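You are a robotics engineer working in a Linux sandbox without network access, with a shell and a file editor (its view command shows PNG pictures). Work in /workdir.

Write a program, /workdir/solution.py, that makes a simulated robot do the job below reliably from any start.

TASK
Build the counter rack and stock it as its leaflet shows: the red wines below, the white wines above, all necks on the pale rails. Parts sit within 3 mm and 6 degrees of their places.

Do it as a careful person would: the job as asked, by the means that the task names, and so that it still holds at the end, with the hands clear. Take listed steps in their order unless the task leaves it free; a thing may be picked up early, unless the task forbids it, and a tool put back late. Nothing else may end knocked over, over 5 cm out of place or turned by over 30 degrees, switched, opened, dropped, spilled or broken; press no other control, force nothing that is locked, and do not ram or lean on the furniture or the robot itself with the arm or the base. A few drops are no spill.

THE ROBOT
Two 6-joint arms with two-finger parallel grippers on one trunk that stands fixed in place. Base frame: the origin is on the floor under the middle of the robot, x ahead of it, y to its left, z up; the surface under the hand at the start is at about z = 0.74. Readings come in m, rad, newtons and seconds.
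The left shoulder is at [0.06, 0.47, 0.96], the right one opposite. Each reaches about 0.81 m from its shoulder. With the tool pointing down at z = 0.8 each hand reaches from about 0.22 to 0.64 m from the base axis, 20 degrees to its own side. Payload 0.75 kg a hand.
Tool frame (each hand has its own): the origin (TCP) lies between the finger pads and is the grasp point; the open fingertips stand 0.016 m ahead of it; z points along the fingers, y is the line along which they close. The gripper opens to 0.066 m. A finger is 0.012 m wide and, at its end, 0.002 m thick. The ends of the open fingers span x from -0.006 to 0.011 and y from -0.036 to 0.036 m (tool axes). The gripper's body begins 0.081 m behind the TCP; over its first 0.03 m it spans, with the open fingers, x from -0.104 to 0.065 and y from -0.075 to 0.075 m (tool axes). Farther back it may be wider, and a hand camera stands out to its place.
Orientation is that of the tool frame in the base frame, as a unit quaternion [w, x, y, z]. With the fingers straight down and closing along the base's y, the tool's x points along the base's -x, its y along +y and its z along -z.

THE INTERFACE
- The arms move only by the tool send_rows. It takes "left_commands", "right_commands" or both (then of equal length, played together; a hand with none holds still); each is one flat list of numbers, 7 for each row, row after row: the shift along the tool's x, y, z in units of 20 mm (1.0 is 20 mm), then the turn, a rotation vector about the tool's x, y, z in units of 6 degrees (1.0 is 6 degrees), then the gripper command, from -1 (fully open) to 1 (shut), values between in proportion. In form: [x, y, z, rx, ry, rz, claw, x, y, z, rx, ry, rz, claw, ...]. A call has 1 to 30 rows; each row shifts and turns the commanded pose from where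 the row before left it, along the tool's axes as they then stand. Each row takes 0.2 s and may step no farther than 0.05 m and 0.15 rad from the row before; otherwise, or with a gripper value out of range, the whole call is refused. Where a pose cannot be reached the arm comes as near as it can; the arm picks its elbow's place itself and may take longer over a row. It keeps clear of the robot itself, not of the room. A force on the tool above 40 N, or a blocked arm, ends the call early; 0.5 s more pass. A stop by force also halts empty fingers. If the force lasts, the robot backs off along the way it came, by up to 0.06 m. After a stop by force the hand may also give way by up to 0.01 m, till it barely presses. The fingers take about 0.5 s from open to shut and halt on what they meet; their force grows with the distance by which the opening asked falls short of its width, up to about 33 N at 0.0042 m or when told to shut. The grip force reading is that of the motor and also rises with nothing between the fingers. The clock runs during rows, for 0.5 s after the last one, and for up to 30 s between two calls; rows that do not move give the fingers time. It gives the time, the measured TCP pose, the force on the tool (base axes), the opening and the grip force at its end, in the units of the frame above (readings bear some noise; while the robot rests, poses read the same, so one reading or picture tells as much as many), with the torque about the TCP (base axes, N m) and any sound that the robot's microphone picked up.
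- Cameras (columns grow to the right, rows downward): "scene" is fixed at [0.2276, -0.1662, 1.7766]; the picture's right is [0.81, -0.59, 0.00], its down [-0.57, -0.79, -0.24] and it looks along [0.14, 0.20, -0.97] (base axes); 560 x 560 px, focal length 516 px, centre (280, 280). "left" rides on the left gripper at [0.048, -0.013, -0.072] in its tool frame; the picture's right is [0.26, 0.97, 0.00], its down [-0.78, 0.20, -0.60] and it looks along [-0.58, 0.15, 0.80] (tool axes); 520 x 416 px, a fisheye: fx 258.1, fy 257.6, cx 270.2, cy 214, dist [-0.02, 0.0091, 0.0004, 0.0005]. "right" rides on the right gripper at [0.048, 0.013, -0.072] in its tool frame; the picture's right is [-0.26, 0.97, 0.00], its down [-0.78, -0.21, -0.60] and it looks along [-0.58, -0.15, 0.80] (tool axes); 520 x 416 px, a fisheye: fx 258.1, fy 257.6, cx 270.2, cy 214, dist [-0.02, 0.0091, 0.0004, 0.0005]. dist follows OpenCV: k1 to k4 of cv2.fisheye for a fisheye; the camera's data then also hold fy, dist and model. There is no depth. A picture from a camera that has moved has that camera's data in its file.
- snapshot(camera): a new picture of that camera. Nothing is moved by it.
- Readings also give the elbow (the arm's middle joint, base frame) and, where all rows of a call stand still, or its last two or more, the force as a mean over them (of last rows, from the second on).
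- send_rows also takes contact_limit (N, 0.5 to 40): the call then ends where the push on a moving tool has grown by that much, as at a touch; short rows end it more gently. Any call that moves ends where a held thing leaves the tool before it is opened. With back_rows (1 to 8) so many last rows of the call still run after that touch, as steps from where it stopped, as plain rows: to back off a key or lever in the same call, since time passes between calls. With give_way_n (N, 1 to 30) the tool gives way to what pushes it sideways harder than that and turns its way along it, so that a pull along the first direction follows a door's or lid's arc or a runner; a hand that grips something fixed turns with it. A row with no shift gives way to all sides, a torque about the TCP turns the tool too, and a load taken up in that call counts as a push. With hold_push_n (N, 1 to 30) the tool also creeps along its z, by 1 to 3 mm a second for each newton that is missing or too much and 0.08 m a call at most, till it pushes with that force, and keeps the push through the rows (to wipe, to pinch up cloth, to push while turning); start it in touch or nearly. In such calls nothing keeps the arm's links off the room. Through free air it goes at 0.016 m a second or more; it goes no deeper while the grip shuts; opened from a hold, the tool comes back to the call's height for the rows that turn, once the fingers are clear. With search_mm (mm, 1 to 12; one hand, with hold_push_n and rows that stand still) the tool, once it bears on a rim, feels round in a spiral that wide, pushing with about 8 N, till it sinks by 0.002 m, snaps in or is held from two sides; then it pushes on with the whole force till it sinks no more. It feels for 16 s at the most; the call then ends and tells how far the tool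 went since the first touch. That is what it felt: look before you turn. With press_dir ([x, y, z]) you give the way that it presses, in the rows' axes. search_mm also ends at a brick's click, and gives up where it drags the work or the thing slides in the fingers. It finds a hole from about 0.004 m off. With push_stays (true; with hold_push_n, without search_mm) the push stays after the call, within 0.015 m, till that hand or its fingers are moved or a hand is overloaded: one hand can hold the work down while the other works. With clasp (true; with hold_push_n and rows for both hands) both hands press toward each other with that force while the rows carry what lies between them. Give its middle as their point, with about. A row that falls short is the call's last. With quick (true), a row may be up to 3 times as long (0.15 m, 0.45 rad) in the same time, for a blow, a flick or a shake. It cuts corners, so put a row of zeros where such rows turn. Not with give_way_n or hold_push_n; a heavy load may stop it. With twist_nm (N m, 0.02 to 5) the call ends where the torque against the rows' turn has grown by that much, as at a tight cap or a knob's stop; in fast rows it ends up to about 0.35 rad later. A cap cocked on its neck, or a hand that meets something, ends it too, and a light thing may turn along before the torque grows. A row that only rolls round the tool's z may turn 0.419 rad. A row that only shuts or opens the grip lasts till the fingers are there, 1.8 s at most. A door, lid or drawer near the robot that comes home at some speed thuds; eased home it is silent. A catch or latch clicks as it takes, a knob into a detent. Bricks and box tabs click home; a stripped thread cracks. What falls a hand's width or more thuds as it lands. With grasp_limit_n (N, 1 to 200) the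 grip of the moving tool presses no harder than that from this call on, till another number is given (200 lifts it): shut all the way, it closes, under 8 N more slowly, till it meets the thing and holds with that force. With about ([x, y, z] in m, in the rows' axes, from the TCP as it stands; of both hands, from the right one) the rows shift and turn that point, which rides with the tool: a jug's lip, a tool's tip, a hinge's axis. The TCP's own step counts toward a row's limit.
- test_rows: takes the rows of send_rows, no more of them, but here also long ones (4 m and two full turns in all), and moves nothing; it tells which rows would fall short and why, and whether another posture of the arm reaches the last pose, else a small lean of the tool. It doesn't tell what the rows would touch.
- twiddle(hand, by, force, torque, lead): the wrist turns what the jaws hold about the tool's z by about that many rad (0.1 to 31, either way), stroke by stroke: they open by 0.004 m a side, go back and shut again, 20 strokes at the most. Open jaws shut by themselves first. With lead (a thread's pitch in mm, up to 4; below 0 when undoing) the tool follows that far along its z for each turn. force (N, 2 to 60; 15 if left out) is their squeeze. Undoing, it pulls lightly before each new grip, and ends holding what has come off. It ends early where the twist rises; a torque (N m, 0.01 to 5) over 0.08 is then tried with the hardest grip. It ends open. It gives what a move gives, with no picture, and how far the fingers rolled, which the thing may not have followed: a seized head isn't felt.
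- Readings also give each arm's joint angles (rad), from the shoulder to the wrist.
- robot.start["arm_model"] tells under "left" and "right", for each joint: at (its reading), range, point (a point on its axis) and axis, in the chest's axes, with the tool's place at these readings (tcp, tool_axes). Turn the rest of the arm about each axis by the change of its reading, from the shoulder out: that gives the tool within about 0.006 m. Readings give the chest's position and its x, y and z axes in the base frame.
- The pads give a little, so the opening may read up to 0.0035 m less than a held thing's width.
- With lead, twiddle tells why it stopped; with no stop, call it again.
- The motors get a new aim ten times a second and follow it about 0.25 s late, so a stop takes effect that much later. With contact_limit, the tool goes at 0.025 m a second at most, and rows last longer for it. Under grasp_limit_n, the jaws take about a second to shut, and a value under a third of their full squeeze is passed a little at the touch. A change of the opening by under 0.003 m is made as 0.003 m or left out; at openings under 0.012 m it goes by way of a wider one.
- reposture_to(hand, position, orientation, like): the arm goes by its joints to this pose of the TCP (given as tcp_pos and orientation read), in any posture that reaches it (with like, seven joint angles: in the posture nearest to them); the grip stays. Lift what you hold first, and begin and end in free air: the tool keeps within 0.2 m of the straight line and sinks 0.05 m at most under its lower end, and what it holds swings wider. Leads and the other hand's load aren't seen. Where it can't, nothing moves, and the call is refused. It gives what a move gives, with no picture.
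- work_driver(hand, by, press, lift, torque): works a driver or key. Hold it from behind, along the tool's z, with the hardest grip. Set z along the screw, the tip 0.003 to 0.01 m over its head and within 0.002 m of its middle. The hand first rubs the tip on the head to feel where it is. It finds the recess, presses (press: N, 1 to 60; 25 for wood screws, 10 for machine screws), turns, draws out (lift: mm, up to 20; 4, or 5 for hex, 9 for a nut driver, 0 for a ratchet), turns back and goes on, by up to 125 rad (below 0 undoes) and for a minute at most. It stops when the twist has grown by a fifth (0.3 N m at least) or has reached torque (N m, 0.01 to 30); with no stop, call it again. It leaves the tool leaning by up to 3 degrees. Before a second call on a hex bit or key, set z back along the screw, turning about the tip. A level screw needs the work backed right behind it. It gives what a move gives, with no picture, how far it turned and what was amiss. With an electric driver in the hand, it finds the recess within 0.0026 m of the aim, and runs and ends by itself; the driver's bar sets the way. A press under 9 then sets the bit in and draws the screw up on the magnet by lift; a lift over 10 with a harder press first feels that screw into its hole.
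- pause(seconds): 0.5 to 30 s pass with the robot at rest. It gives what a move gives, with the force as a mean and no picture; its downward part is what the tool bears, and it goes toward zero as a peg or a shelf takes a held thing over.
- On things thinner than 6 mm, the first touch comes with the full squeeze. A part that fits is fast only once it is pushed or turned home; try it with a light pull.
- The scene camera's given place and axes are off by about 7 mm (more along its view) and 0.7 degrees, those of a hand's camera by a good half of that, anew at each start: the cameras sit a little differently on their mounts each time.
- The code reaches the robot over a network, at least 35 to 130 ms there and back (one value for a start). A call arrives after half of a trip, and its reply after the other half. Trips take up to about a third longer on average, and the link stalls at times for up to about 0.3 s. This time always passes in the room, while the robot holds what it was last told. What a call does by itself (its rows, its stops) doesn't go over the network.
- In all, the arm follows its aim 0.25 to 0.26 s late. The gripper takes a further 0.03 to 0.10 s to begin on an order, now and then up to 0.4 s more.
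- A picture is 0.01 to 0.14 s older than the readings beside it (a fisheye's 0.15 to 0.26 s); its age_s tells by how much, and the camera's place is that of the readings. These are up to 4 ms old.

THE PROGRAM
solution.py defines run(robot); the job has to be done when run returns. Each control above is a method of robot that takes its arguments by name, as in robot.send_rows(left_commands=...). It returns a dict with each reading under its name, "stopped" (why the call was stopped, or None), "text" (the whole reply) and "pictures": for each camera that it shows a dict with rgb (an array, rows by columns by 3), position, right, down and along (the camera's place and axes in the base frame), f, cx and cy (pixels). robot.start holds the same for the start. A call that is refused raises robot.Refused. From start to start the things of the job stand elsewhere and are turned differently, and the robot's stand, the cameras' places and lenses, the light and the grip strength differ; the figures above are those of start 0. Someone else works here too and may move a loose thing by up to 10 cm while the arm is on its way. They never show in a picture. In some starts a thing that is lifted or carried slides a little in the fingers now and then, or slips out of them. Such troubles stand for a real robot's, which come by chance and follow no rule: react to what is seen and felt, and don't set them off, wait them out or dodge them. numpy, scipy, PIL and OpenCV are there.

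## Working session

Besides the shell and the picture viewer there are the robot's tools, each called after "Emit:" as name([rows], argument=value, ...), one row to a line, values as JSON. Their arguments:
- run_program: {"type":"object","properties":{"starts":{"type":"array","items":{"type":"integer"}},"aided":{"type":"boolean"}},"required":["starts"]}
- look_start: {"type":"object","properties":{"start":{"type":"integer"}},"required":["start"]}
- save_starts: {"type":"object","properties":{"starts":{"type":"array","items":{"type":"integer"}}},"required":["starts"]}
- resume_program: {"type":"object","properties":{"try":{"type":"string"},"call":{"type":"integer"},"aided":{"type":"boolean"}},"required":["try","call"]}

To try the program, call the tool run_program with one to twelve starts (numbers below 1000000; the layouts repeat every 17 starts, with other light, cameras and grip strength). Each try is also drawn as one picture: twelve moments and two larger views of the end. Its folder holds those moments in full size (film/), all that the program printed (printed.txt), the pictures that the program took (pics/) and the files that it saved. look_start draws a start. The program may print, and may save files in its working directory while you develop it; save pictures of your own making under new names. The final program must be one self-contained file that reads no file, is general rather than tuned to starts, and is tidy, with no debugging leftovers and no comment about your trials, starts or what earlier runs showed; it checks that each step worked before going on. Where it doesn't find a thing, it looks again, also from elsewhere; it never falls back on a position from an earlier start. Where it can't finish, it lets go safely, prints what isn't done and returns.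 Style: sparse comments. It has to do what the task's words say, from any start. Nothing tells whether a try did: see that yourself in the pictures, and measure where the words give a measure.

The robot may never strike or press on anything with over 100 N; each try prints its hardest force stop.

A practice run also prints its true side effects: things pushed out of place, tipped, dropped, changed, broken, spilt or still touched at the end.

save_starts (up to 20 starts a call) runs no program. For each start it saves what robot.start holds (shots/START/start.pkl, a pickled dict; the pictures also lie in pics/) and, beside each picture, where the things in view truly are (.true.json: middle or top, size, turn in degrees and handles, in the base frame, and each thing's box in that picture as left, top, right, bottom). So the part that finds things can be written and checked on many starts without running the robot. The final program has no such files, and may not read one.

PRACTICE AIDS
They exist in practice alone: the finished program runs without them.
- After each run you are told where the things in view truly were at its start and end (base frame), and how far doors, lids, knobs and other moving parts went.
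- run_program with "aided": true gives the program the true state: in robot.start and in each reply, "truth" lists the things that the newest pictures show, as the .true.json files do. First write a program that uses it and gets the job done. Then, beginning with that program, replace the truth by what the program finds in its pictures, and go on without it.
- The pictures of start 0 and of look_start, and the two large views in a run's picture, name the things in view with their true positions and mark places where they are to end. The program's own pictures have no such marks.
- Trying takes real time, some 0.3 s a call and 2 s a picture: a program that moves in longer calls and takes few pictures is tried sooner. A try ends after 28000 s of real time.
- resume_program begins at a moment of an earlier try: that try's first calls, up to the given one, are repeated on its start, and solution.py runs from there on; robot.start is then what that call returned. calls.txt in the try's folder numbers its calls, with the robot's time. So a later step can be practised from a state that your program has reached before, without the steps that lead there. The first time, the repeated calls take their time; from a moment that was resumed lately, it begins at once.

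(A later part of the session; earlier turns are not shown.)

```bash
cd /workdir/dev && cat src/60_plan.py && cat harness.py && cat t45.py t46.py
```

```text
# ---------------------------------------------------------------- choosing how to take and set down

HOVER = 55 * MM
BOTTLE_BALANCE = -18 * MM


class Grips:
    """Ways to hold a part: the tool's frames in the part's frame, with their widths and costs."""

    def __init__(self, rows):
        self.frames, self.widths, self.costs = (np.array(column) for column in zip(*rows))


def pinch(point, closing, approach, depth):
    """The tool's frame with the point between the pads, by the depth ahead of the TCP."""
    x = np.cross(closing, approach)
    return frame(point - depth * approach - PAD_X * x, np.c_[x, closing, approach])


def post_grips():
    for tilt, z in itertools.product(range(-90, 91, 6), (5, 17)):
        blind = np.exp(-((tilt - 31) / 14) ** 2)
        yield (pinch(z * MM * EZ, EY, ry(tilt * DEG) @ -EZ, (12 if abs(tilt) > 40 else 8) * MM), 2 * POST_R,
               min(((tilt + 12) / 40) ** 2, 3) + blind + (z > 5))


def bottle_grips():
    for tilt, roll, side in itertools.product(range(-48, 49, 6), range(-36, 37, 4), (1, -1)):
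        R = rz(roll * DEG) @ ry(tilt * DEG)
        yield (pinch(BOTTLE_BALANCE * EZ, R @ EY * side, R @ EX, (4 if abs(roll) < 22 else 7.5) * MM), 2 * BOTTLE_R,
               (tilt / 35) ** 2 + (roll / 20) ** 2)


def rail_grips():
    for face, y, tilt, side in itertools.product(range(4), (0, -74, 74, -90, 90), range(-54, 55, 9), (1, -1)):
        R = ry(face * np.pi / 2) @ rx(tilt * DEG)
        yield (pinch(y * MM * EY + 2 * MM * ry(face * np.pi / 2) @ EZ, R @ EX * side, R @ -EZ, 9 * MM),
               2 * RAIL_HALF[2 * (face % 2)], (tilt / 35) ** 2 + (y / 60) ** 2)


GRIPS = {"post": Grips(post_grips())}
GRIPS.update(dict.fromkeys(BOTTLES, Grips(bottle_grips())))
GRIPS.update(dict.fromkeys(RAILS, Grips(rail_grips())))
HULL = hand_points(0.04)[cv2.convexHull(hand_points(0.04)[:, [0, 2]].astype(np.float32), returnPoints=False)[:, 0]]


def opening_for(width):
    return min(width + 13 * MM, FULL_WIDTH - 2 * MM)


def way_out(T):
    """The direction nearest to straight up in which open fingers leave a part."""
    return unit(EZ - T[2, 1] * T[:3, 1])


def alike(kind, purpose):
    """Turns of a part that serve as well to take, seat, lay down or hand over, with their costs."""
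    if kind == "post":
        return [(rz(a * DEG) @ rx(end), 0) for a in range(0, 360, 8) for end in (0, np.pi)]
    if kind in BOTTLES:
        return [(rz(a * DEG), 7 * (abs(a) > 5) + abs(a) / 4) for a in ((0,) if purpose == "take" else range(-28, 29, 4))]
    if purpose in ("take", "lay"):
        return [(ry(a * DEG), (a / 12) ** 2) for a in range(-28, 29, 7)]
    return [(np.eye(3), 0)] + [(rz(np.pi), 0)] * (purpose == "seat")


class Stance:
    """A part in one place, and what it costs each arm to have its hand on it there."""

    def __init__(self, cell, part, T, purpose, grips=None, things=None):
        self.part, self.T = part, T
        self.grips = grips or GRIPS[part.kind]
        self.things = things or cell.things(part)
        turns, costs = zip(*alike(part.kind, purpose))
        self.variants = T @ frames([np.zeros(3)], turns)
        if purpose == "lay":
            self.variants[:, 2, 3] += (part.shape.skin @ T[2, :3]).min() - (part.shape.skin @ self.variants[:, 2, :3].T).min(0)
        self.tools = self.variants[:, None] @ self.grips.frames
        heights = self.tools[..., 2, :3] @ HULL.T + self.tools[..., 2, 3:]
        fair = (self.tools[..., 2, 2] < -0.35) & (heights.min(-1) > TABLE_Z)
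        extra = np.array(costs)[:, None] + sum(4 * np.exp(-(((self.tools - failed) * (2, 2, 2, 15)) ** 2).sum((2, 3)))
                                               for failed in cell.shunned)
        self.checked = np.zeros(fair.shape, bool)
        self.costs = {}
        for arm in cell.arms:
            self.costs[arm] = np.full(fair.shape, np.inf)
            if fair.any():
                self.costs[arm][fair] = arm.strain(self.tools[fair], part.kind in BOTTLES)
            self.costs[arm] += extra

    def check(self, k, n):
        """Adds the cost of coming close to other things."""
        T = self.tools[k, n]
        P = apply(T, hand_points(opening_for(self.grips.widths[n])))
        body = np.arange(len(P)) >= 2 * len(FINGER_POINTS)
        around, below = clearance(P + np.array([0, 0.4, 0.8])[:, None, None] * HOVER * way_out(T), self.things)
        own = Thing(self.part.kind, self.T).distance(P[body])
        room = np.array([(around[:, ~body].min() - 2.5 * MM) / 0.004, (below[:, ~body].min() + 1 * MM) / 0.0035,
                         (min(around[:, body].min(), below[:, body].min(), own.min()) - 6 * MM) / 0.008])
        self.checked[k, n] = True
        for costs in self.costs.values():
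            costs[k, n] += 3 * np.exp(-room).sum() if room.min() > 0 else np.inf


def best_grip(arm, stances):
    """The cheapest grip that serves the arm in all the stances: its cost, its number and the variant in each."""
    for _ in range(900):
        total = stances[0].grips.costs + sum(stance.costs[arm].min(0) for stance in stances)
        n = total.argmin()
        variants = [stance.costs[arm][:, n].argmin() for stance in stances]
        unchecked = [(stance, k) for stance, k in zip(stances, variants) if not stance.checked[k, n]]
        if total[n] == np.inf or not unchecked:
            return total[n], n, variants
        unchecked[0][0].check(unchecked[0][1], n)
    return np.inf, n, variants


class Move:
    """The best way for one of the arms to hold a part through all the stances."""

    def __init__(self, arms, *stances):
        (self.cost, n, variants), self.arm = min(((best_grip(arm, stances), arm) for arm in arms), key=lambda option: option[0][0])
        first, last = stances[0], stances[-1]
        self.part, self.grip, self.width = first.part, first.grips.frames[n], first.grips.widths[n]
        self.approach = inv(first.T) @ first.tools[variants[0], n]
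        self.stop, self.end = last.T, last.variants[variants[-1]]


def free_places(cell, part, things, aloft, count):
    """Poses clear of the things: on the board or in its holders, or else aloft between the arms."""
    rng = np.random.default_rng(cell.surveys)
    R = LYING if part.kind not in RAILS else np.eye(3) if abs(part.axis[2]) > 0.7 else levelled(part)
    poses = [cell.board.T @ frame(at + PIN_END * EZ) for at in BLOCKS if part.kind == "post"]
    poses = [T for T in poses if clearance(apply(T, part.shape.skin), things)[0].min() > 20 * MM]
    for x, y, z, yaw, roll in rng.uniform(-1, 1, (3000, 5)):
        T = frame(cell.board.p + BOARD_HALF * (x, y, 0) - (part.shape.skin @ R[2]).min() * EZ, rz(np.pi * yaw) @ R)
        if aloft:
            T = frame((0.36 + 0.08 * x, 0.12 * y, 0.92 + 0.04 * z), rz(np.pi * yaw) @ ry(np.pi * roll / 2))
        P = apply(T, part.shape.skin[::3])
        around, below = clearance(P + 2 * MM * EZ, things)
        on_board = (np.abs(local(cell.board.T, P)[:, :2]) < BOARD_HALF[:2] - 5 * MM).all()
        if around.min() > 22 * MM and below.min() > 1.5 * MM and (aloft or on_board):
            poses.append(T)
            if len(poses) >= count:
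                break
    return poses


# ======== DEV HARNESS ========
import pickle as _pickle, time as _time, traceback as _tb
_LOG, _OUT = [], []
_state = {"truth": None, "t": 0.0}
def _say(*a):
    _OUT.append("%6.1f " % _state["t"] + " ".join(str(x) for x in a))
def _f(v, k=1000, n=1):
    return "[" + " ".join("%.*f" % (n, x * k) for x in np.ravel(v)) + "]"
class _Robot:
    def __init__(self, robot):
        self._r, self.start, self.Refused = robot, robot.start, robot.Refused
        self.calls = 0
    def __getattr__(self, name):
        f = getattr(self._r, name)
        def call(**kw):
            if _state["t"] > 3500: raise RuntimeError("too long")
            r = f(**kw); self.calls += 1
            _state["t"] = r.get("t", _state["t"]); _state["reply"] = r; _state["calls"] = self.calls
            if name == "snapshot":
                _state["truth"] = r.get("truth"); _state["pic"] = r["pictures"][kw["camera"]]
            if r.get("stopped"): _say("STOPPED", r["stopped"])
            for line in str(r.get("text", "")).splitlines():
                if "sound" in line.lower() or "heard" in line.lower(): _say("TEXT", line)
            return r
        return call
def _wrap(cls, name, after=None, before=None):
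    f = getattr(cls, name)
    def g(self, *a, **k):
        pre = before(self, *a, **k) if before else None
        r = f(self, *a, **k)
        if after: after(self, r, pre, *a, **k)
        return r
    setattr(cls, name, g)
def _snap_after(self, view, pre, camera):
    view.pic, view.truth, view.call = _state["pic"], _state["truth"], _state["calls"]
def _reg_before(self, arm, view, q, travel, *a, **k):
    return arm.calibration.predict(q, arm.load, travel)[0], {t: t.T for t in self.things(arm.held)}, arm.hold, _time.process_time()
def _reg_after(self, marks, pre, arm, view, q, travel, focus=None, doubt=None):
    tool = view.T @ inv(arm.mount)
    things = self.things(arm.held) + [arm.held] * bool(arm.held)
    _LOG.append(dict(pic=view.pic, T=view.T, truth=view.truth, things=[(t.kind, t.T) for t in things], tool=tool, width=arm.width, q=q, arm=arm.name, held=bool(arm.held), predicted=pre[0], before=[(t.kind, T) for t, T in pre[1].items()], hold0=pre[2], mount=arm.mount, marks=marks and [marks[t] for t in things], focus=things.index(focus) if focus in things else None))
    if marks is None:
        return _say("look", len(_LOG) - 1, "FAILED")
    d = twist(pre[0], tool)
    s = "look %d c%d %s %.1fs d%s%s board %.2f base %.2f/%d" % (len(_LOG) - 1, view.call, arm.name[0], _time.process_time() - pre[3], _f(d[:3]), _f(d[3:], 1 / DEG), marks[self.board][0], *marks[self.base])
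    if focus is not None and focus is not arm.held:
        s += " focus %.2f/%d moved%s" % (*marks[focus], _f(focus.p - pre[1][focus][:3, 3]))
    if arm.held:
        d = twist(pre[2], arm.hold)
        s += " held %.2f/%d slid%s%s" % (*marks[arm.held], _f(d[:3]), _f(d[3:], 1 / DEG))
    who = arm.held or focus
    tr = view.truth["things"] if isinstance(view.truth, dict) else view.truth
    if who is not None and tr:
        c = lambda t: np.array(t["centre"])
        b = [t for t in tr if "base" in t["name"]]
        if b: _state["off"] = c(b[0]) - 0.02 * EZ - self.base.p
        if "off" in _state:
            near = min(tr, key=lambda t: norm(c(t) - who.p - _state["off"]))
            s += " err%s tilt %s" % (_f(who.p + _state["off"] - c(near)), near["tilt"])
    _say(s)
def _follow_after(self, r, pre, path, **k):
    reply = _state["reply"]
    _LOG2.append(dict(arm=self.name, aim=self.aim.copy(), q=self.q.copy(), goal=path[-1], before=pre[0], slack=pre[1], load=self.load, held=self.held and self.held.kind, force=reply[self.name + "_force"], free=k.get("free", True), n=len(path)))
    d = twist(self.chain.pose(path[-1]), self.chain.pose(self.q))
    _say("   follow", len(path), "miss", _f(d[:3]), _f(self.q - path[-1], n=0), "F", _f(reply[self.name + "_force"], 1, 0), "w %.1f" % (self.width * 1000))
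_LOG2 = []
_wrap(Cell, "snapshot", _snap_after)
_wrap(Cell, "register", _reg_after, _reg_before)
_wrap(Arm, "follow", _follow_after, lambda self, *a, **k: (self.q.copy(), None))
_wrap(Arm, "grip", lambda self, r, pre, o, **k: _say("grip %.1f -> %.1f" % (o * 1000, self.width * 1000)))
_wrap(Arm, "settle", lambda self, r, pre, T, *a, **k: _say("  settled", _f(apply(self.T, PAD) - apply(T, PAD))))
_wrap(Descent, "look", lambda self, r, pre, *a: _say("  OFF", _f(self.off), "miss %.1f" % self.miss, "turn %.1f" % (off_place(self.part, self.end)[1] / DEG), "aside", _f(self.aside[:2])))
_wrap(Descent, "step", None, lambda self, h: _say("  STEP %.1f" % (h * 1000)))
_wrap(Descent, "line_up", None, lambda self, h: _say("  LINE UP"))
_wrap(Descent, "sink", lambda self, r, pre, g: _say("  SUNK %.1f" % (self.height * 1000)), lambda self, h: _say("  SINK"))
_wrap(Search, "relocate", lambda self, r, pre, t: _say("RELOCATED", _f(t.p - pre)), lambda self, t: t.p.copy())
_wrap(Search, "in_rack", lambda self, r, pre, t: r > 0.25 and _say("in rack", t.kind, "%.2f" % r))
_wrap(Cell, "survey", lambda self, r, pre: _say("SURVEY", len(self.parts), " ".join(t.kind[:2] + _f(t.p, n=0) for t in self.parts)))
_wrap(Job, "take", None, lambda self, m, giver=None: _say("TAKE", m.part.kind, m.arm.name, "cost %.1f" % m.cost, _f(m.part.p, 1, 3), "->", _f(m.end[:3, 3], 1, 3), "grip", _f(m.grip[:3, 3], n=0), "tool z", _f((m.part.T @ m.approach)[:3, 2], 1, 2), "x", _f((m.part.T @ m.approach)[:3, 0], 1, 2), "giver" * bool(giver)))
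_wrap(Job, "put", None, lambda self, m, slot=None: _say("PUT", "slot" if slot else "aside", "cost %.1f" % m.cost, _f(m.end[:3, 3], 1, 3), "tool z", _f((m.end @ m.grip)[:3, 2], 1, 2)))
def _judge_before(self, part, *a):
    near = min([s for s in SLOTS if s.kind == part.kind], key=lambda s: norm(self.cell.place(s)[:3, 3] - part.p))
    return off_place(part, self.cell.place(near))
_wrap(Job, "judge", lambda self, r, pre, part, *a: norm(pre[0]) < 0.03 and _say("JUDGE", part.kind, _f(pre[0]), "%.1f deg" % (pre[1] / DEG), "seated" if part.seat else "NOT SEATED"), _judge_before)
_wrap(Job, "free_hands", None, lambda self: _say("FREE HANDS"))
_init = Trouble.__init__
def _trouble(self, *a):
    _say("TROUBLE", *a); _init(self, *a)
Trouble.__init__ = _trouble
_run = run
def run(robot):
    t0 = _time.time()
    try:
        _run(_Robot(robot))
    except Exception:
        _say(_tb.format_exc()); print(_tb.format_exc()[-300:])
    print("sim %.0f s, real %.0f s, looks %d, troubles %d" % (_state["t"], _time.time() - t0, len(_LOG), sum("TROUBLE" in l for l in _OUT)))
    open("trace.txt", "w").write("\n".join(_OUT) + "\n")
    _pickle.dump(_LOG, open("log.pkl", "wb")); _pickle.dump(_LOG2, open("moves.pkl", "wb"))
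import sys,glob,re
# at each release of a pinned part or bottle: last OFF line and true tilt
for f in sorted(sum((glob.glob(f'/workdir/runs/{p}*/trace.txt') for p in sys.argv[1:]),[])):
    print(f.split('/')[-2]);out=[];on=False
    for l in open(f):
        if 'TAKE' in l: kind=l.split()[2]+' '+l.split()[3][0]
        if 'PUT' in l: on=True;s='';ups=0;tilt='?'
        if not on: continue
        if ' tilt ' in l: tilt=l.split()[-1];tilt=min(int(tilt),180-int(tilt))
        if 'OFF' in l: off=re.search(r'OFF (.*) miss (\S+) turn (\S+)',l).groups()
        if 'LINE UP' in l: s+=' |'
        if 'SINK' in l: s+=' m'+off[1]
        if 'SUNK' in l: s+=' >'+l.split()[-1]
        if ' grip ' in l and 'TAKE' not in l or 'TROUBLE' in l:
            print('  ',kind,s,'end',off[0],'turn',off[2],'true',tilt,'TROUBLE'*('TROUBLE' in l));on=False
from util import *
np.set_printoptions(precision=1,suppress=True)
L=pickle.load(open(glob.glob(f'/workdir/runs/{sys.argv[1]}*/log.pkl')[0],'rb'))
a,b=int(sys.argv[2]),int(sys.argv[3]);T0=L[a]['tool']
print('tool axes',T0[:3,:3].T.round(2).tolist())
for i in range(a,b+1):
    e=L[i];P=e['things'][-1][1];B=[T for k,T in e['things'] if k=='base'][0]
    near=min([t_ for t_ in e['truth'] if 'post' in t_['name']],key=lambda t_:norm(np.array(t_['centre'])-P[:3,3]))
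    ax=P[:3,2]*np.sign(P[2,2])
    print(i,'tool rot',twist(T0,e['tool'])[3:]/DEG,'pad',local(B,apply(e['tool'],PAD))*1e3,'post axis',ax[:2]/DEG,'centre',local(B,P[:3,3])*1e3,near['centre'],near['tilt'],'base',B[:3,3]*1e3)
```

```bash
cd /workdir/dev && python3 t45.py 023 | cut -c1-150
```

```text
023_start35
   post r  | m1.5 >0.7 end [-0.0 0.5 0.7] turn 1.2 true 1 
   red l  | m1.4 >0.7 end [0.6 -0.5 -0.3 0.6 0.2 0.7] turn 0.6 true 90 
   red r  | m1.4 >1.7 end [-0.8 -0.5 0.5 -0.8 -0.3 1.7] turn 0.6 true 90 
   red l  | m0.7 >2.7 end [0.5 -0.0 2.3 0.5 -0.5 2.7] turn 0.3 true 90 
   post l  | m2.2 >1.0 end [-0.0 -0.1 1.0] turn 0.7 true 1 
   post r  | m1.3 >1.0 end [-0.4 -0.1 1.0] turn 2.2 true 2 
   post l  | m1.8 >-0.4 end [-0.2 0.4 -0.4] turn 1.1 true 1 
   post r  | m1.5 >0.6 end [-0.5 -0.1 0.6] turn 0.3 true 0 
   dark l  | m1.7 >0.6 end [0.5 -0.3 0.6 -0.1 -0.3 0.5] turn 0.2 true 1 
   pale l  | m0.6 >0.5 end [-0.1 -0.2 0.5 0.4 -0.2 -1.7] turn 0.7 true 0 
   white r  | m0.2 >0.5 end [0.9 0.7 0.5 0.9 0.8 0.3] turn 0.1 true 90 
   white r  | m1.1 >1.3 end [0.4 0.0 0.1 0.4 -0.2 1.3] turn 0.6 true 90 
023_start41
   post r  | m2.6 >1.0 end [0.4 -0.0 1.0] turn 0.6 true 1 
   red r  | m1.7 >1.5 end [0.8 0.0 1.1 0.8 -0.6 1.5] turn 0.4 true 90 
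   red l  | m1.2 >5.0 end [1.7 0.2 1.0 1.8 1.5 5.0] turn 2.1 true 90 TROUBLE
   red l  | m1.4 >0.3 end [1.1 -1.3 0.1 1.0 -1.1 0.3] turn 0.1 true 90 
   red r  | m0.6 >1.7 end [-0.5 -0.9 -0.2 -0.5 -0.2 1.7] turn 1.0 true 90 
   red r  | m1.5 >2.6 end [-0.6 -0.3 2.1 -0.6 0.2 2.6] turn 0.3 true 90 
   red r  | m1.0 >2.5 end [-0.2 0.3 2.4 -0.2 0.0 2.5] turn 0.1 true 90 
   red r  | m1.3 >2.5 end [-0.1 0.1 2.2 -0.1 0.1 2.5] turn 0.2 true 90 
   red r  | m0.9 >2.7 | m1.4 >2.8 end [-0.1 0.2 2.8 -0.1 0.1 2.5] turn 0.1 true 90 
   red r  | m0.2 >2.5 end [0.3 0.3 2.3 0.3 0.4 2.5] turn 0.1 true 90 
   red r  | m1.6 >2.6 end [0.4 -0.1 2.1 0.4 0.2 2.6] turn 0.3 true 90 
   red r  | m0.4 >2.6 end [-0.2 0.4 2.5 -0.2 0.1 2.6] turn 0.2 true 90 
   red r  | m1.1 >2.5 end [0.2 0.3 2.3 0.2 0.3 2.5] turn 0.1 true 90 
   red r  | m0.3 >2.6 end [-0.3 0.1 2.0 -0.3 0.1 2.6] turn 0.3 true 90 
   red r  | m0.7 >2.4 end [0.1 0.0 2.2 0.1 0.0 2.4] turn 0.1 true 90 
   red r  | m1.0 >2.6 end [0.2 0.2 2.5 0.2 0.1 2.6] turn 0.1 true 90 
   red r  | m0.4 >3.5 end [0.4 0.6 3.5 0.4 0.1 2.7] turn 0.5 true 89 TROUBLE
   red r  | m0.7 >3.2 end [1.0 -0.9 3.2 0.1 -1.1 2.9] turn 0.5 true 90 
   red r  | m1.6 >0.2 end [0.3 -0.2 -0.4 0.3 -0.1 0.2] turn 0.3 true 90 
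   post r  | m1.2 >0.7 end [0.0 -0.5 0.7] turn 1.2 true 1 
   post r  | m0.8 >1.0 end [0.1 -0.0 1.0] turn 0.2 true 1 
   post r  | m1.9 >14.0 | m1.4 >1.2 end [-0.2 -0.1 1.2] turn 1.0 true 1 
   post r  | m2.3 >1.0 end [-0.1 -0.1 1.0] turn 1.5 true 1 
   pale r  | m0.6 >0.2 end [0.7 0.5 -0.1 0.4 0.5 0.2] turn 0.1 true 0 
   dark l  | m0.8 >0.4 end [0.1 -0.6 -0.5 0.1 -0.6 0.4] turn 0.3 true 0 
   white r  | m1.4 >0.7 end [0.4 0.6 0.7 0.4 0.0 0.7] turn 0.3 true 90 
   white r  | m0.8 >1.0 end [0.5 1.0 0.5 0.5 0.5 1.0] turn 0.3 true 90 
023_start45
   red l  | m0.8 >1.1 end [0.5 -1.5 0.2 0.5 -0.3 1.1] turn 0.8 true 90 
   red l  | m1.4 >2.7 end [0.3 -0.4 0.2 0.3 -0.1 2.7] turn 1.3 true 90 
   post r  | m1.6 >0.4 end [1.9 -3.3 -0.3] turn 1.2 true 4 
   post l  | m0.9 >0.9 end [0.0 -0.1 0.9] turn 0.4 true 1 
   post l  | m0.6 >0.7 end [-0.0 -0.1 0.7] turn 1.0 true 2 
   post r  | m1.2 >0.4 end [-0.3 -0.2 0.4] turn 1.0 true 1 
   dark l  | m1.1 >0.8 end [0.2 -0.8 0.8 0.5 -0.8 -0.0] turn 0.3 true 0 
   pale r  | m1.4 >0.4 end [-0.3 -0.5 0.4 0.0 -0.5 -0.2] turn 0.3 true 1 
   white r  | m0.8 >1.3 end [0.9 0.3 0.2 0.9 0.3 1.3] turn 0.5 true 90 
   white r  | m0.8 >0.9 end [0.5 0.3 0.3 0.5 0.6 0.9] turn 0.3 true 90 
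023_start47
   red l  | m1.1 >3.2 end [0.2 -0.1 3.2 0.2 -0.3 1.2] turn 1.0 true 89 
   red l  | m2.0 >0.6 end [0.3 -0.8 0.6 0.3 -0.8 0.1] turn 0.3 true 90 
   post r  | m2.1 >0.7 end [-0.5 -0.5 0.7] turn 0.9 true 0 
   post l  | m1.9 >1.6 end [-0.1 1.1 1.5] turn 3.3 true 4 
023_start50
   red l  | m1.1 >1.9 | m1.5 >1.7 end [0.8 -0.2 1.7 0.9 0.3 1.5] turn 0.3 true 90 
   red r  | m1.3 >2.0 end [0.9 -0.3 1.8 0.9 -0.6 2.0] turn 0.2 true 90 
   red l  | m1.9 >5.4 end [0.4 -0.4 0.9 0.5 -0.2 5.4] turn 2.3 true 90 TROUBLE
   red l  | m1.9 >2.1 end [-0.2 0.1 2.1 -1.2 0.6 0.6] turn 0.9 true 90 
   red l  | m0.5 >2.2 end [0.3 -0.0 1.2 0.3 -0.1 2.2] turn 0.5 true 90 
   post l  | m0.5 >0.8 end [-0.2 1.4 0.8] turn 0.3 true 1 
   post r  | m1.4 >1.0 end [-0.4 -0.1 1.0] turn 1.6 true 2 
   post r  | m2.2 >0.8 end [-0.2 -0.0 0.8] turn 1.2 true 1 
   post l  | m0.9 >-0.1 end [0.2 0.2 -0.1] turn 1.5 true 2 
   pale r  | m1.0 >0.6 end [-0.5 0.4 0.1 0.5 0.3 0.6] turn 0.4 true 0 
   dark l  | m1.2 >0.6 end [0.5 -0.7 0.2 0.7 -0.7 0.6] turn 0.5 true 1 
   white r  | m0.3 >0.7 end [-0.0 0.8 0.7 0.0 0.1 0.6] turn 0.4 true 90 
   white r  | m0.5 >0.6 end [-0.4 -0.8 0.0 -0.4 0.0 0.6] turn 0.5 true 90 
023_start54
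   red l  | m1.3 >2.5 end [0.7 -1.3 0.6 0.7 0.1 2.5] turn 1.2 true 89 
   red r  | m1.0 >1.5 | m0.5 >1.4 end [1.1 -0.4 0.7 1.1 -0.3 1.4] turn 0.3 true 90 
   red l  | m0.7 >4.4 end [0.4 -0.2 2.5 0.5 0.5 4.4] turn 1.0 true 90 TROUBLE
   red l  | m1.7 >0.2 end [-0.6 1.4 -0.0 -1.6 0.9 0.2] turn 0.6 true 90 
   red l  | m0.5 >3.1 end [0.6 0.8 3.1 0.6 -0.0 2.1] turn 0.7 true 90 
   post l  | m1.9 >1.2 end [0.3 0.0 0.8] turn 0.5 true 1 
   post r  | m0.7 >1.0 end [-0.1 -0.1 0.8] turn 0.5 true 0 
   post r  | m0.9 >0.7 end [0.0 -0.0 0.7] turn 1.0 true 1 
   post r  | m0.8 >1.2 end [-0.4 -0.2 1.2] turn 1.4 true 2 
   pale r  | m1.8 >0.2 end [0.5 0.4 0.2 0.4 0.4 -0.1] turn 0.2 true 1 
   dark l  | m1.4 >12.9 | m1.7 >0.9 end [1.2 -0.3 0.9 0.9 -0.3 -0.2] turn 0.6 true 1 
   white r  | m0.5 >2.0 end [0.6 1.4 2.0 0.6 1.0 0.2] turn 0.9 true 90 
   white r  | m1.0 >0.8 end [-0.2 -0.2 0.7 -0.2 0.3 0.8] turn 0.2 true 90 
```

```bash
cd /workdir && grep -n "TAKE\|PUT\|JUDGE\|TROUBLE\|SURVEY" runs/023_start41/trace.txt | cut -c1-190 | head -70
```

```text
24:  46.8 SURVEY 10 re[391 88 776] wh[391 -402 776] re[390 177 776] wh[392 -490 777] pa[607 -361 763] da[606 -49 762] po[525 -286 785] po[515 -33 785] po[295 -77 786] po[292 -176 786]
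25:  46.8 TAKE post right cost 0.4 [0.292 -0.176 0.786] -> [0.344 0.003 0.785] grip [2 0 14] tool z [-0.21 0.01 -0.98] x [0.98 -0.07 -0.21] 
37:  96.5 PUT aside cost 0.1 [0.344 0.003 0.785] tool z [-0.06 0.20 -0.98]
112: 128.2 TAKE red right cost 5.8 [0.390 0.089 0.776] -> [0.392 -0.193 0.796] grip [-7 3 -20] tool z [0.20 0.40 -0.89] x [-0.98 0.08 -0.19] 
126: 148.2 PUT slot cost 1.9 [0.392 -0.193 0.796] tool z [0.22 0.40 -0.89]
164: 166.9 JUDGE red [-0.0 0.0 -1.0] 0.0 deg seated
165: 166.9 TAKE red left cost 7.0 [0.391 0.177 0.776] -> [0.392 -0.121 0.796] grip [-7 -3 -20] tool z [0.22 -0.39 -0.89] x [-0.98 -0.11 -0.19] 
183: 190.1 PUT slot cost 3.4 [0.392 -0.121 0.796] tool z [0.20 -0.45 -0.87]
232: 215.9 TROUBLE the red part does not come to rest
236: 221.3 PUT aside cost 2.5 [0.363 0.099 0.776] tool z [-0.42 0.08 -0.90]
290: 303.2 SURVEY 10 re[394 -193 796] wh[390 -402 776] re[360 103 775] wh[390 -490 777] pa[607 -361 763] da[606 -49 762] po[525 -286 785] po[515 -33 786] po[295 -77 785] po[345 4 786]
291: 303.2 JUDGE red [-0.7 -0.1 -1.2] 0.2 deg seated
292: 303.2 TAKE red right cost 4.5 [0.360 0.103 0.776] -> [0.393 -0.121 0.796] grip [-5 -1 -16] tool z [0.14 0.31 -0.94] x [-0.73 -0.61 -0.31] 
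306: 326.2 PUT slot cost 2.0 [0.392 -0.121 0.796] tool z [-0.31 -0.15 -0.94]
344: 355.4 JUDGE red [-0.0 0.0 3.0] 0.0 deg NOT SEATED
345: 355.4 TAKE red right cost 2.2 [0.389 -0.121 0.796] -> [0.392 -0.121 0.796] grip [-4 -1 -14] tool z [-0.00 -0.21 -0.98] x [1.00 -0.00 -0.00] 
357: 367.0 PUT slot cost 0.9 [0.393 -0.121 0.796] tool z [0.01 -0.23 -0.97]
391: 381.1 JUDGE red [0.0 0.0 3.9] 0.0 deg NOT SEATED
392: 381.1 TAKE red right cost 2.2 [0.388 -0.121 0.796] -> [0.392 -0.121 0.796] grip [-4 -1 -14] tool z [-0.00 -0.21 -0.98] x [1.00 -0.00 0.00] 
406: 394.1 PUT slot cost 0.9 [0.392 -0.121 0.796] tool z [0.01 -0.21 -0.98]
444: 409.2 JUDGE red [-0.0 0.0 3.3] 0.0 deg NOT SEATED
445: 409.2 TAKE red right cost 2.2 [0.389 -0.122 0.796] -> [0.392 -0.122 0.796] grip [-4 -1 -14] tool z [0.00 -0.21 -0.98] x [1.00 0.00 0.00] 
458: 421.3 PUT slot cost 0.8 [0.392 -0.122 0.796] tool z [0.01 -0.20 -0.98]
492: 435.2 JUDGE red [0.0 -0.0 3.3] 0.0 deg NOT SEATED
493: 435.2 TAKE red right cost 2.2 [0.389 -0.122 0.796] -> [0.392 -0.121 0.796] grip [-4 -1 -14] tool z [0.00 -0.21 -0.98] x [1.00 0.00 0.00] 
505: 445.9 PUT slot cost 0.9 [0.392 -0.122 0.796] tool z [0.01 -0.22 -0.97]
565: 468.1 JUDGE red [0.0 -0.0 3.3] 0.0 deg NOT SEATED
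566: 468.1 TAKE red right cost 2.2 [0.389 -0.122 0.796] -> [0.392 -0.122 0.796] grip [-4 -1 -14] tool z [0.00 -0.21 -0.98] x [1.00 0.00 0.00] 
580: 480.8 PUT slot cost 0.9 [0.392 -0.122 0.796] tool z [0.01 -0.23 -0.97]
622: 496.9 JUDGE red [0.0 -0.0 2.9] 0.0 deg NOT SEATED
623: 496.9 TAKE red right cost 2.2 [0.389 -0.122 0.796] -> [0.392 -0.122 0.796] grip [-4 -1 -14] tool z [0.00 -0.21 -0.98] x [1.00 0.00 0.00] 
637: 509.9 PUT slot cost 0.8 [0.392 -0.122 0.796] tool z [-0.00 -0.21 -0.98]
671: 523.6 JUDGE red [-0.0 0.0 3.1] 0.0 deg NOT SEATED
672: 523.6 TAKE red right cost 2.2 [0.389 -0.122 0.796] -> [0.392 -0.122 0.796] grip [-4 -1 -14] tool z [0.00 -0.21 -0.98] x [1.00 0.00 0.00] 
685: 535.5 PUT slot cost 0.8 [0.392 -0.122 0.796] tool z [0.01 -0.23 -0.97]
719: 549.2 JUDGE red [0.0 0.0 3.4] 0.0 deg NOT SEATED
720: 549.2 TAKE red right cost 2.2 [0.389 -0.122 0.796] -> [0.392 -0.122 0.796] grip [-4 -1 -14] tool z [0.00 -0.21 -0.98] x [1.00 0.00 0.00] 
732: 560.2 PUT slot cost 0.9 [0.392 -0.122 0.796] tool z [0.01 -0.22 -0.97]
762: 572.8 JUDGE red [-0.0 -0.0 3.0] 0.0 deg NOT SEATED
763: 572.8 TAKE red right cost 2.2 [0.389 -0.122 0.796] -> [0.392 -0.122 0.796] grip [-4 -1 -14] tool z [0.00 -0.21 -0.98] x [1.00 0.00 0.00] 
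775: 583.6 PUT slot cost 0.8 [0.392 -0.122 0.796] tool z [0.01 -0.21 -0.98]
809: 597.4 JUDGE red [0.0 0.0 3.4] 0.0 deg NOT SEATED
810: 597.4 TAKE red right cost 2.2 [0.389 -0.122 0.796] -> [0.392 -0.122 0.796] grip [-4 -1 -14] tool z [0.00 -0.21 -0.98] x [1.00 0.00 0.00] 
825: 611.1 PUT slot cost 0.8 [0.392 -0.122 0.796] tool z [0.01 -0.22 -0.97]
867: 627.6 JUDGE red [0.0 0.0 3.2] 0.0 deg NOT SEATED
868: 627.6 TAKE red right cost 2.2 [0.389 -0.122 0.796] -> [0.392 -0.122 0.796] grip [-4 -1 -14] tool z [0.00 -0.21 -0.98] x [1.00 0.00 0.00] 
882: 640.6 PUT slot cost 0.9 [0.392 -0.122 0.796] tool z [0.01 -0.23 -0.97]
916: 654.4 JUDGE red [0.0 0.0 3.2] 0.0 deg NOT SEATED
917: 654.4 TAKE red right cost 2.2 [0.389 -0.122 0.796] -> [0.392 -0.122 0.796] grip [-4 -1 -14] tool z [0.00 -0.21 -0.98] x [1.00 0.00 0.00] 
929: 665.5 PUT slot cost 0.8 [0.392 -0.122 0.796] tool z [0.01 -0.22 -0.98]
955: 674.4 TROUBLE the red part does not come to rest
959: 677.4 PUT aside cost 0.7 [0.550 -0.436 0.776] tool z [-0.23 -0.05 -0.97]
1013: 744.7 SURVEY 10 re[394 -193 796] wh[391 -402 776] re[551 -433 776] wh[391 -490 776] pa[607 -361 764] da[606 -49 762] po[525 -286 786] po[515 -33 786] po[295 -77 785] po[344 4 785]
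1014: 744.7 JUDGE red [-0.6 -0.6 -1.4] 0.1 deg seated
1015: 744.7 TAKE red right cost 2.4 [0.551 -0.433 0.776] -> [0.392 -0.122 0.796] grip [-4 -0 -22] tool z [-0.09 0.09 -0.99] x [-0.16 0.98 0.10] 
1029: 761.1 PUT slot cost 2.2 [0.392 -0.122 0.796] tool z [-0.11 -0.08 -0.99]
1059: 777.1 JUDGE red [-0.0 0.0 -1.1] 0.0 deg seated
1060: 777.1 TAKE post right cost 0.7 [0.295 -0.077 0.786] -> [0.337 -0.247 0.813] grip [4 0 13] tool z [0.00 -0.00 -1.00] x [0.81 -0.59 0.00] 
1074: 795.8 PUT slot cost 0.2 [0.337 -0.247 0.813] tool z [-0.01 -0.00 -1.00]
1145: 826.1 JUDGE post [0.2 0.1 -0.1] 0.2 deg seated
1146: 826.1 TAKE post right cost 0.4 [0.514 -0.035 0.786] -> [0.452 -0.068 0.813] grip [1 0 14] tool z [0.30 0.09 -0.95] x [-0.91 -0.26 -0.31] 
1162: 842.3 PUT slot cost 0.1 [0.451 -0.068 0.813] tool z [0.04 0.30 -0.95]
1203: 861.6 JUDGE post [0.1 0.2 0.6] 0.2 deg seated
1204: 861.6 TAKE post right cost 0.2 [0.344 0.004 0.786] -> [0.452 -0.247 0.813] grip [3 0 13] tool z [0.05 0.09 -0.99] x [-0.45 -0.89 -0.10] 
1218: 875.9 PUT slot cost 0.1 [0.452 -0.246 0.813] tool z [0.02 0.10 -0.99]
1304: 910.2 JUDGE post [-0.2 0.3 0.4] 0.2 deg seated
1305: 910.2 TAKE post right cost 0.2 [0.525 -0.286 0.786] -> [0.337 -0.068 0.813] grip [4 0 13] tool z [-0.00 -0.00 -1.00] x [-0.91 -0.41 0.00] 
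1318: 923.8 PUT slot cost 0.1 [0.336 -0.069 0.813] tool z [0.02 -0.01 -1.00]
1385: 952.1 JUDGE post [-0.1 0.1 0.7] 0.4 deg seated
1386: 952.1 TAKE pale right cost 0.4 [0.608 -0.361 0.763] -> [0.337 -0.158 0.849] grip [0 -4 11] tool z [-0.14 0.01 -0.99] x [-0.41 0.91 0.07] 
```

```bash
cd /workdir && sed -n 392,505p runs/023_start41/trace.txt | grep -v "follow" | cut -c1-230
```

```text
 381.1 TAKE red right cost 2.2 [0.388 -0.121 0.796] -> [0.392 -0.121 0.796] grip [-4 -1 -14] tool z [-0.00 -0.21 -0.98] x [1.00 -0.00 0.00] 
 383.5 look 101 c251 r 0.2s d[-0.1 0.4 -0.4][0.1 0.0 0.1] board 0.75 base 0.65/328 focus 0.58/182 moved[0.4 -0.5 1.1] err[0.8 -0.5 0.7] tilt 90
 385.5   settled [-0.7 -1.2 1.1]
 386.9 look 102 c254 r 0.2s d[-0.7 -0.7 -0.1][-0.3 0.1 0.0] board 0.73 base 0.56/204 focus 0.65/148 moved[2.2 0.2 1.2] err[3.0 -0.1 1.9] tilt 90
 390.1   settled [0.0 -0.5 -0.8]
 391.5 grip 0.0 -> 50.8
 394.1 look 103 c260 r 0.2s d[-0.2 0.7 0.3][0.2 -0.1 0.0] board 0.74 base 0.51/187 held 0.56/149 slid[0.3 0.5 -0.4][0.1 -0.3 0.1] err[4.2 -0.7 2.0] tilt 90
 394.1 PUT slot cost 0.9 [0.392 -0.121 0.796] tool z [0.01 -0.21 -0.98]
 395.9 look 104 c262 r 0.2s d[0.8 -1.0 -0.1][-0.1 0.0 -0.1] board 0.74 base 0.61/172 held 0.59/148 slid[1.2 -0.0 -0.3][0.2 -0.2 -0.0] err[5.2 -0.4 2.2] tilt 90
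 395.9   OFF [1.9 -0.6 32.3 1.9 -0.2 32.9] miss 2.4 turn 0.4 aside [0.0 0.0]
 395.9   LINE UP
 398.0 look 105 c264 r 0.2s d[-0.2 0.7 0.0][0.1 -0.0 0.1] board 0.75 base 0.61/178 held 0.62/148 slid[-0.4 -0.1 -0.0][0.2 0.2 0.1] err[4.3 0.2 2.4] tilt 91
 398.0   OFF [-0.0 0.2 17.1 -0.0 0.3 16.5] miss 0.3 turn 0.3 aside [0.0 0.0]
 398.0   STEP 12.6
 399.2 look 106 c266 r 0.2s d[-0.0 0.2 -0.2][-0.0 -0.1 0.0] board 0.72 base 0.58/172 held 0.61/148 slid[-0.2 -0.0 0.0][-0.0 0.0 0.0] err[4.1 0.2 2.7] tilt 91
 399.2   OFF [-0.2 0.3 13.4 -0.2 0.2 12.8] miss 0.4 turn 0.3 aside [0.0 0.0]
 399.2   STEP 8.9
 400.4 look 107 c268 r 0.2s d[-0.1 -0.0 -0.1][-0.0 0.0 -0.0] board 0.73 base 0.58/170 held 0.62/148 slid[-0.6 -0.0 0.1][-0.1 0.1 0.0] err[4.5 0.0 2.5] tilt 91
 400.4   OFF [-0.9 0.1 9.2 -0.9 -0.0 8.6] miss 1.1 turn 0.3 aside [0.0 0.0]
 400.4   STEP 4.7
 401.7 look 108 c270 r 0.2s d[0.1 0.2 0.4][0.1 -0.1 -0.0] board 0.75 base 0.58/170 held 0.63/148 slid[-0.0 -0.0 -0.0][-0.2 -0.0 -0.0] err[3.5 0.2 2.4] tilt 91
 401.7   OFF [-0.8 0.3 5.1 -0.8 0.1 4.5] miss 1.0 turn 0.3 aside [0.0 0.0]
 401.7   SINK
 401.7   STEP -0.3
 402.9 look 109 c272 r 0.2s d[0.0 -0.4 -0.2][-0.0 0.1 -0.1] board 0.75 base 0.58/178 held 0.61/148 slid[-0.2 0.0 -0.1][0.2 -0.3 -0.0] err[4.1 0.2 2.1] tilt 90
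 402.9   OFF [-0.2 0.4 2.6 -0.2 0.0 2.5] miss 0.5 turn 0.2 aside [0.0 0.0]
 402.9   STEP -1.5
 404.2 look 110 c274 r 0.2s d[0.1 -0.1 -0.0][0.0 0.0 -0.0] board 0.75 base 0.59/178 held 0.62/148 slid[-0.0 -0.0 0.0][0.3 -0.0 0.0] err[4.1 0.2 2.1] tilt 90
 404.2   OFF [-0.2 0.3 2.5 -0.2 0.0 2.5] miss 0.4 turn 0.1 aside [0.0 0.0]
 404.2   STEP -3.5
 405.4 look 111 c276 r 0.2s d[0.1 0.2 0.4][0.1 -0.1 -0.0] board 0.74 base 0.59/178 held 0.61/148 slid[0.0 0.0 -0.0][-0.0 -0.1 -0.0] err[4.2 0.2 2.1] tilt 90
 405.4   OFF [-0.2 0.3 2.4 -0.2 0.0 2.5] miss 0.4 turn 0.1 aside [0.0 0.0]
 405.4   SUNK 2.5
 407.0 grip 64.0 -> 63.7
 409.2 look 112 c279 r 0.2s d[-0.4 -0.3 -0.6][-0.1 0.1 0.2] board 0.74 base 0.64/325 focus 0.59/186 moved[-2.8 -0.3 1.3] err[1.3 -0.3 0.9] tilt 90
 409.2 look 113 c280 r 0.2s d[-0.0 0.3 0.3][-0.0 -0.1 0.0] board 0.73 base 0.64/325 focus 0.56/187 moved[-0.3 0.1 0.0] err[1.0 -0.0 -0.4] tilt 90
 409.2 JUDGE red [-0.0 0.0 3.3] 0.0 deg NOT SEATED
 409.2 TAKE red right cost 2.2 [0.389 -0.122 0.796] -> [0.392 -0.122 0.796] grip [-4 -1 -14] tool z [0.00 -0.21 -0.98] x [1.00 0.00 0.00] 
 411.6 look 114 c282 r 0.2s d[0.3 -0.9 -0.4][-0.1 0.1 -0.1] board 0.76 base 0.65/328 focus 0.58/182 moved[0.2 -0.5 0.8] err[1.2 -0.5 0.4] tilt 90
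 413.7   settled [0.9 -0.2 2.0]
 415.1 look 115 c285 r 0.2s d[0.0 0.5 -0.4][0.1 -0.0 0.0] board 0.64 base 0.55/214 focus 0.64/154 moved[2.5 0.2 1.2] err[3.6 -0.1 1.7] tilt 90
 417.4   settled [0.6 -0.7 -0.0]
 418.7 grip 0.0 -> 51.1
 421.3 look 116 c290 r 0.2s d[-0.6 0.3 0.5][0.0 0.0 0.0] board 0.74 base 0.56/192 held 0.57/151 slid[1.2 0.5 0.7][-0.2 -0.1 -0.0] err[4.2 -0.3 2.8] tilt 90
 421.3 PUT slot cost 0.8 [0.392 -0.122 0.796] tool z [0.01 -0.20 -0.98]
 423.2 look 117 c292 r 0.2s d[0.5 -0.4 -0.1][-0.0 -0.1 -0.1] board 0.73 base 0.60/176 held 0.57/152 slid[0.6 0.0 -0.1][0.1 -0.1 -0.0] err[5.0 -0.6 2.6] tilt 90
 423.2   OFF [1.8 -0.5 32.9 1.8 -0.7 33.2] miss 2.3 turn 0.2 aside [0.0 0.0]
 423.2   LINE UP
 425.2 look 118 c294 r 0.2s d[-0.3 -0.2 -0.1][-0.1 0.1 -0.0] board 0.75 base 0.60/183 held 0.60/150 slid[-0.7 -0.1 0.0][0.2 0.2 0.1] err[4.0 -0.3 2.8] tilt 90
 425.2   OFF [-1.3 -1.4 15.2 -1.3 -1.1 15.3] miss 2.1 turn 0.1 aside [0.0 0.0]
 425.2   STEP 10.8
 426.4 look 119 c296 r 0.2s d[0.1 0.4 0.1][0.1 -0.1 0.0] board 0.71 base 0.58/181 held 0.62/150 slid[-0.3 -0.0 0.0][-0.3 0.0 0.0] err[4.1 0.4 2.0] tilt 91
 426.4   OFF [0.8 0.5 12.0 0.8 0.2 10.7] miss 1.1 turn 0.7 aside [0.0 0.0]
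 426.4   STEP 7.5
 427.7 look 120 c298 r 0.2s d[-0.1 0.3 0.3][0.1 0.0 -0.1] board 0.69 base 0.58/178 held 0.64/150 slid[-0.1 -0.0 0.0][0.4 0.0 0.0] err[4.2 0.4 3.3] tilt 91
 427.7   OFF [-0.1 0.2 8.2 -0.1 0.6 7.2] miss 0.6 turn 0.5 aside [0.0 0.0]
 427.7   STEP 3.7
 428.9 look 121 c300 r 0.1s d[0.0 0.2 -0.1][0.0 0.0 0.0] board 0.75 base 0.57/179 held 0.63/151 slid[-0.3 -0.0 0.1][-0.1 0.0 -0.0] err[3.3 0.0 2.2] tilt 91
 428.9   OFF [-1.0 0.2 3.8 -1.0 -0.1 3.4] miss 1.3 turn 0.3 aside [0.0 0.0]
 428.9   SINK
 428.9   STEP -0.7
 430.2 look 122 c302 r 0.2s d[0.0 -0.3 0.2][-0.0 -0.0 -0.0] board 0.76 base 0.58/179 held 0.62/150 slid[0.2 0.0 -0.1][-0.2 -0.1 -0.0] err[3.9 0.2 2.3] tilt 90
 430.2   OFF [-0.5 0.4 2.9 -0.5 -0.1 2.6] miss 0.7 turn 0.3 aside [0.0 0.0]
 430.2   STEP -1.5
 431.4 look 123 c304 r 0.2s d[0.2 -0.6 -0.5][-0.0 0.0 -0.1] board 0.74 base 0.57/182 held 0.61/151 slid[-0.0 0.0 -0.2][0.3 -0.4 0.0] err[4.2 0.1 1.9] tilt 90
 431.4   OFF [-0.1 0.1 2.2 -0.1 0.1 2.5] miss 0.2 turn 0.2 aside [0.0 0.0]
 431.4   SUNK 2.5
 433.0 grip 64.0 -> 64.1
 435.2 look 124 c307 r 0.2s d[-0.4 0.3 -0.2][0.0 0.0 0.1] board 0.75 base 0.65/325 focus 0.59/185 moved[-2.8 -0.2 1.4] err[1.4 -0.4 1.0] tilt 90
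 435.2 look 125 c308 r 0.2s d[-0.2 0.2 -0.0][-0.1 -0.0 0.0] board 0.73 base 0.64/333 focus 0.57/185 moved[-0.4 0.2 0.0] err[1.0 -0.0 -0.4] tilt 90
 435.2 JUDGE red [0.0 -0.0 3.3] 0.0 deg NOT SEATED
 435.2 TAKE red right cost 2.2 [0.389 -0.122 0.796] -> [0.392 -0.121 0.796] grip [-4 -1 -14] tool z [0.00 -0.21 -0.98] x [1.00 0.00 0.00] 
 437.6 look 126 c310 r 0.2s d[0.7 0.2 0.7][0.1 -0.1 -0.1] board 0.74 base 0.67/323 focus 0.58/184 moved[0.2 -0.5 0.8] err[1.3 -0.4 0.4] tilt 90
 439.5   settled [-0.8 -0.5 -0.1]
 440.7 look 127 c313 r 0.2s d[-0.0 0.1 0.1][-0.1 -0.0 0.1] board 0.73 base 0.58/211 focus 0.64/149 moved[2.2 0.2 1.3] err[3.5 -0.1 1.7] tilt 90
 441.9   settled [-0.6 -0.3 -0.2]
 443.3 grip 0.0 -> 50.8
 445.9 look 128 c317 r 0.2s d[-0.0 -0.0 -0.1][-0.0 -0.0 -0.0] board 0.72 base 0.57/186 held 0.55/148 slid[0.4 0.4 -0.8][0.9 -0.2 -0.0] err[3.2 -0.6 1.8] tilt 90
 445.9 PUT slot cost 0.9 [0.392 -0.122 0.796] tool z [0.01 -0.22 -0.97]
```

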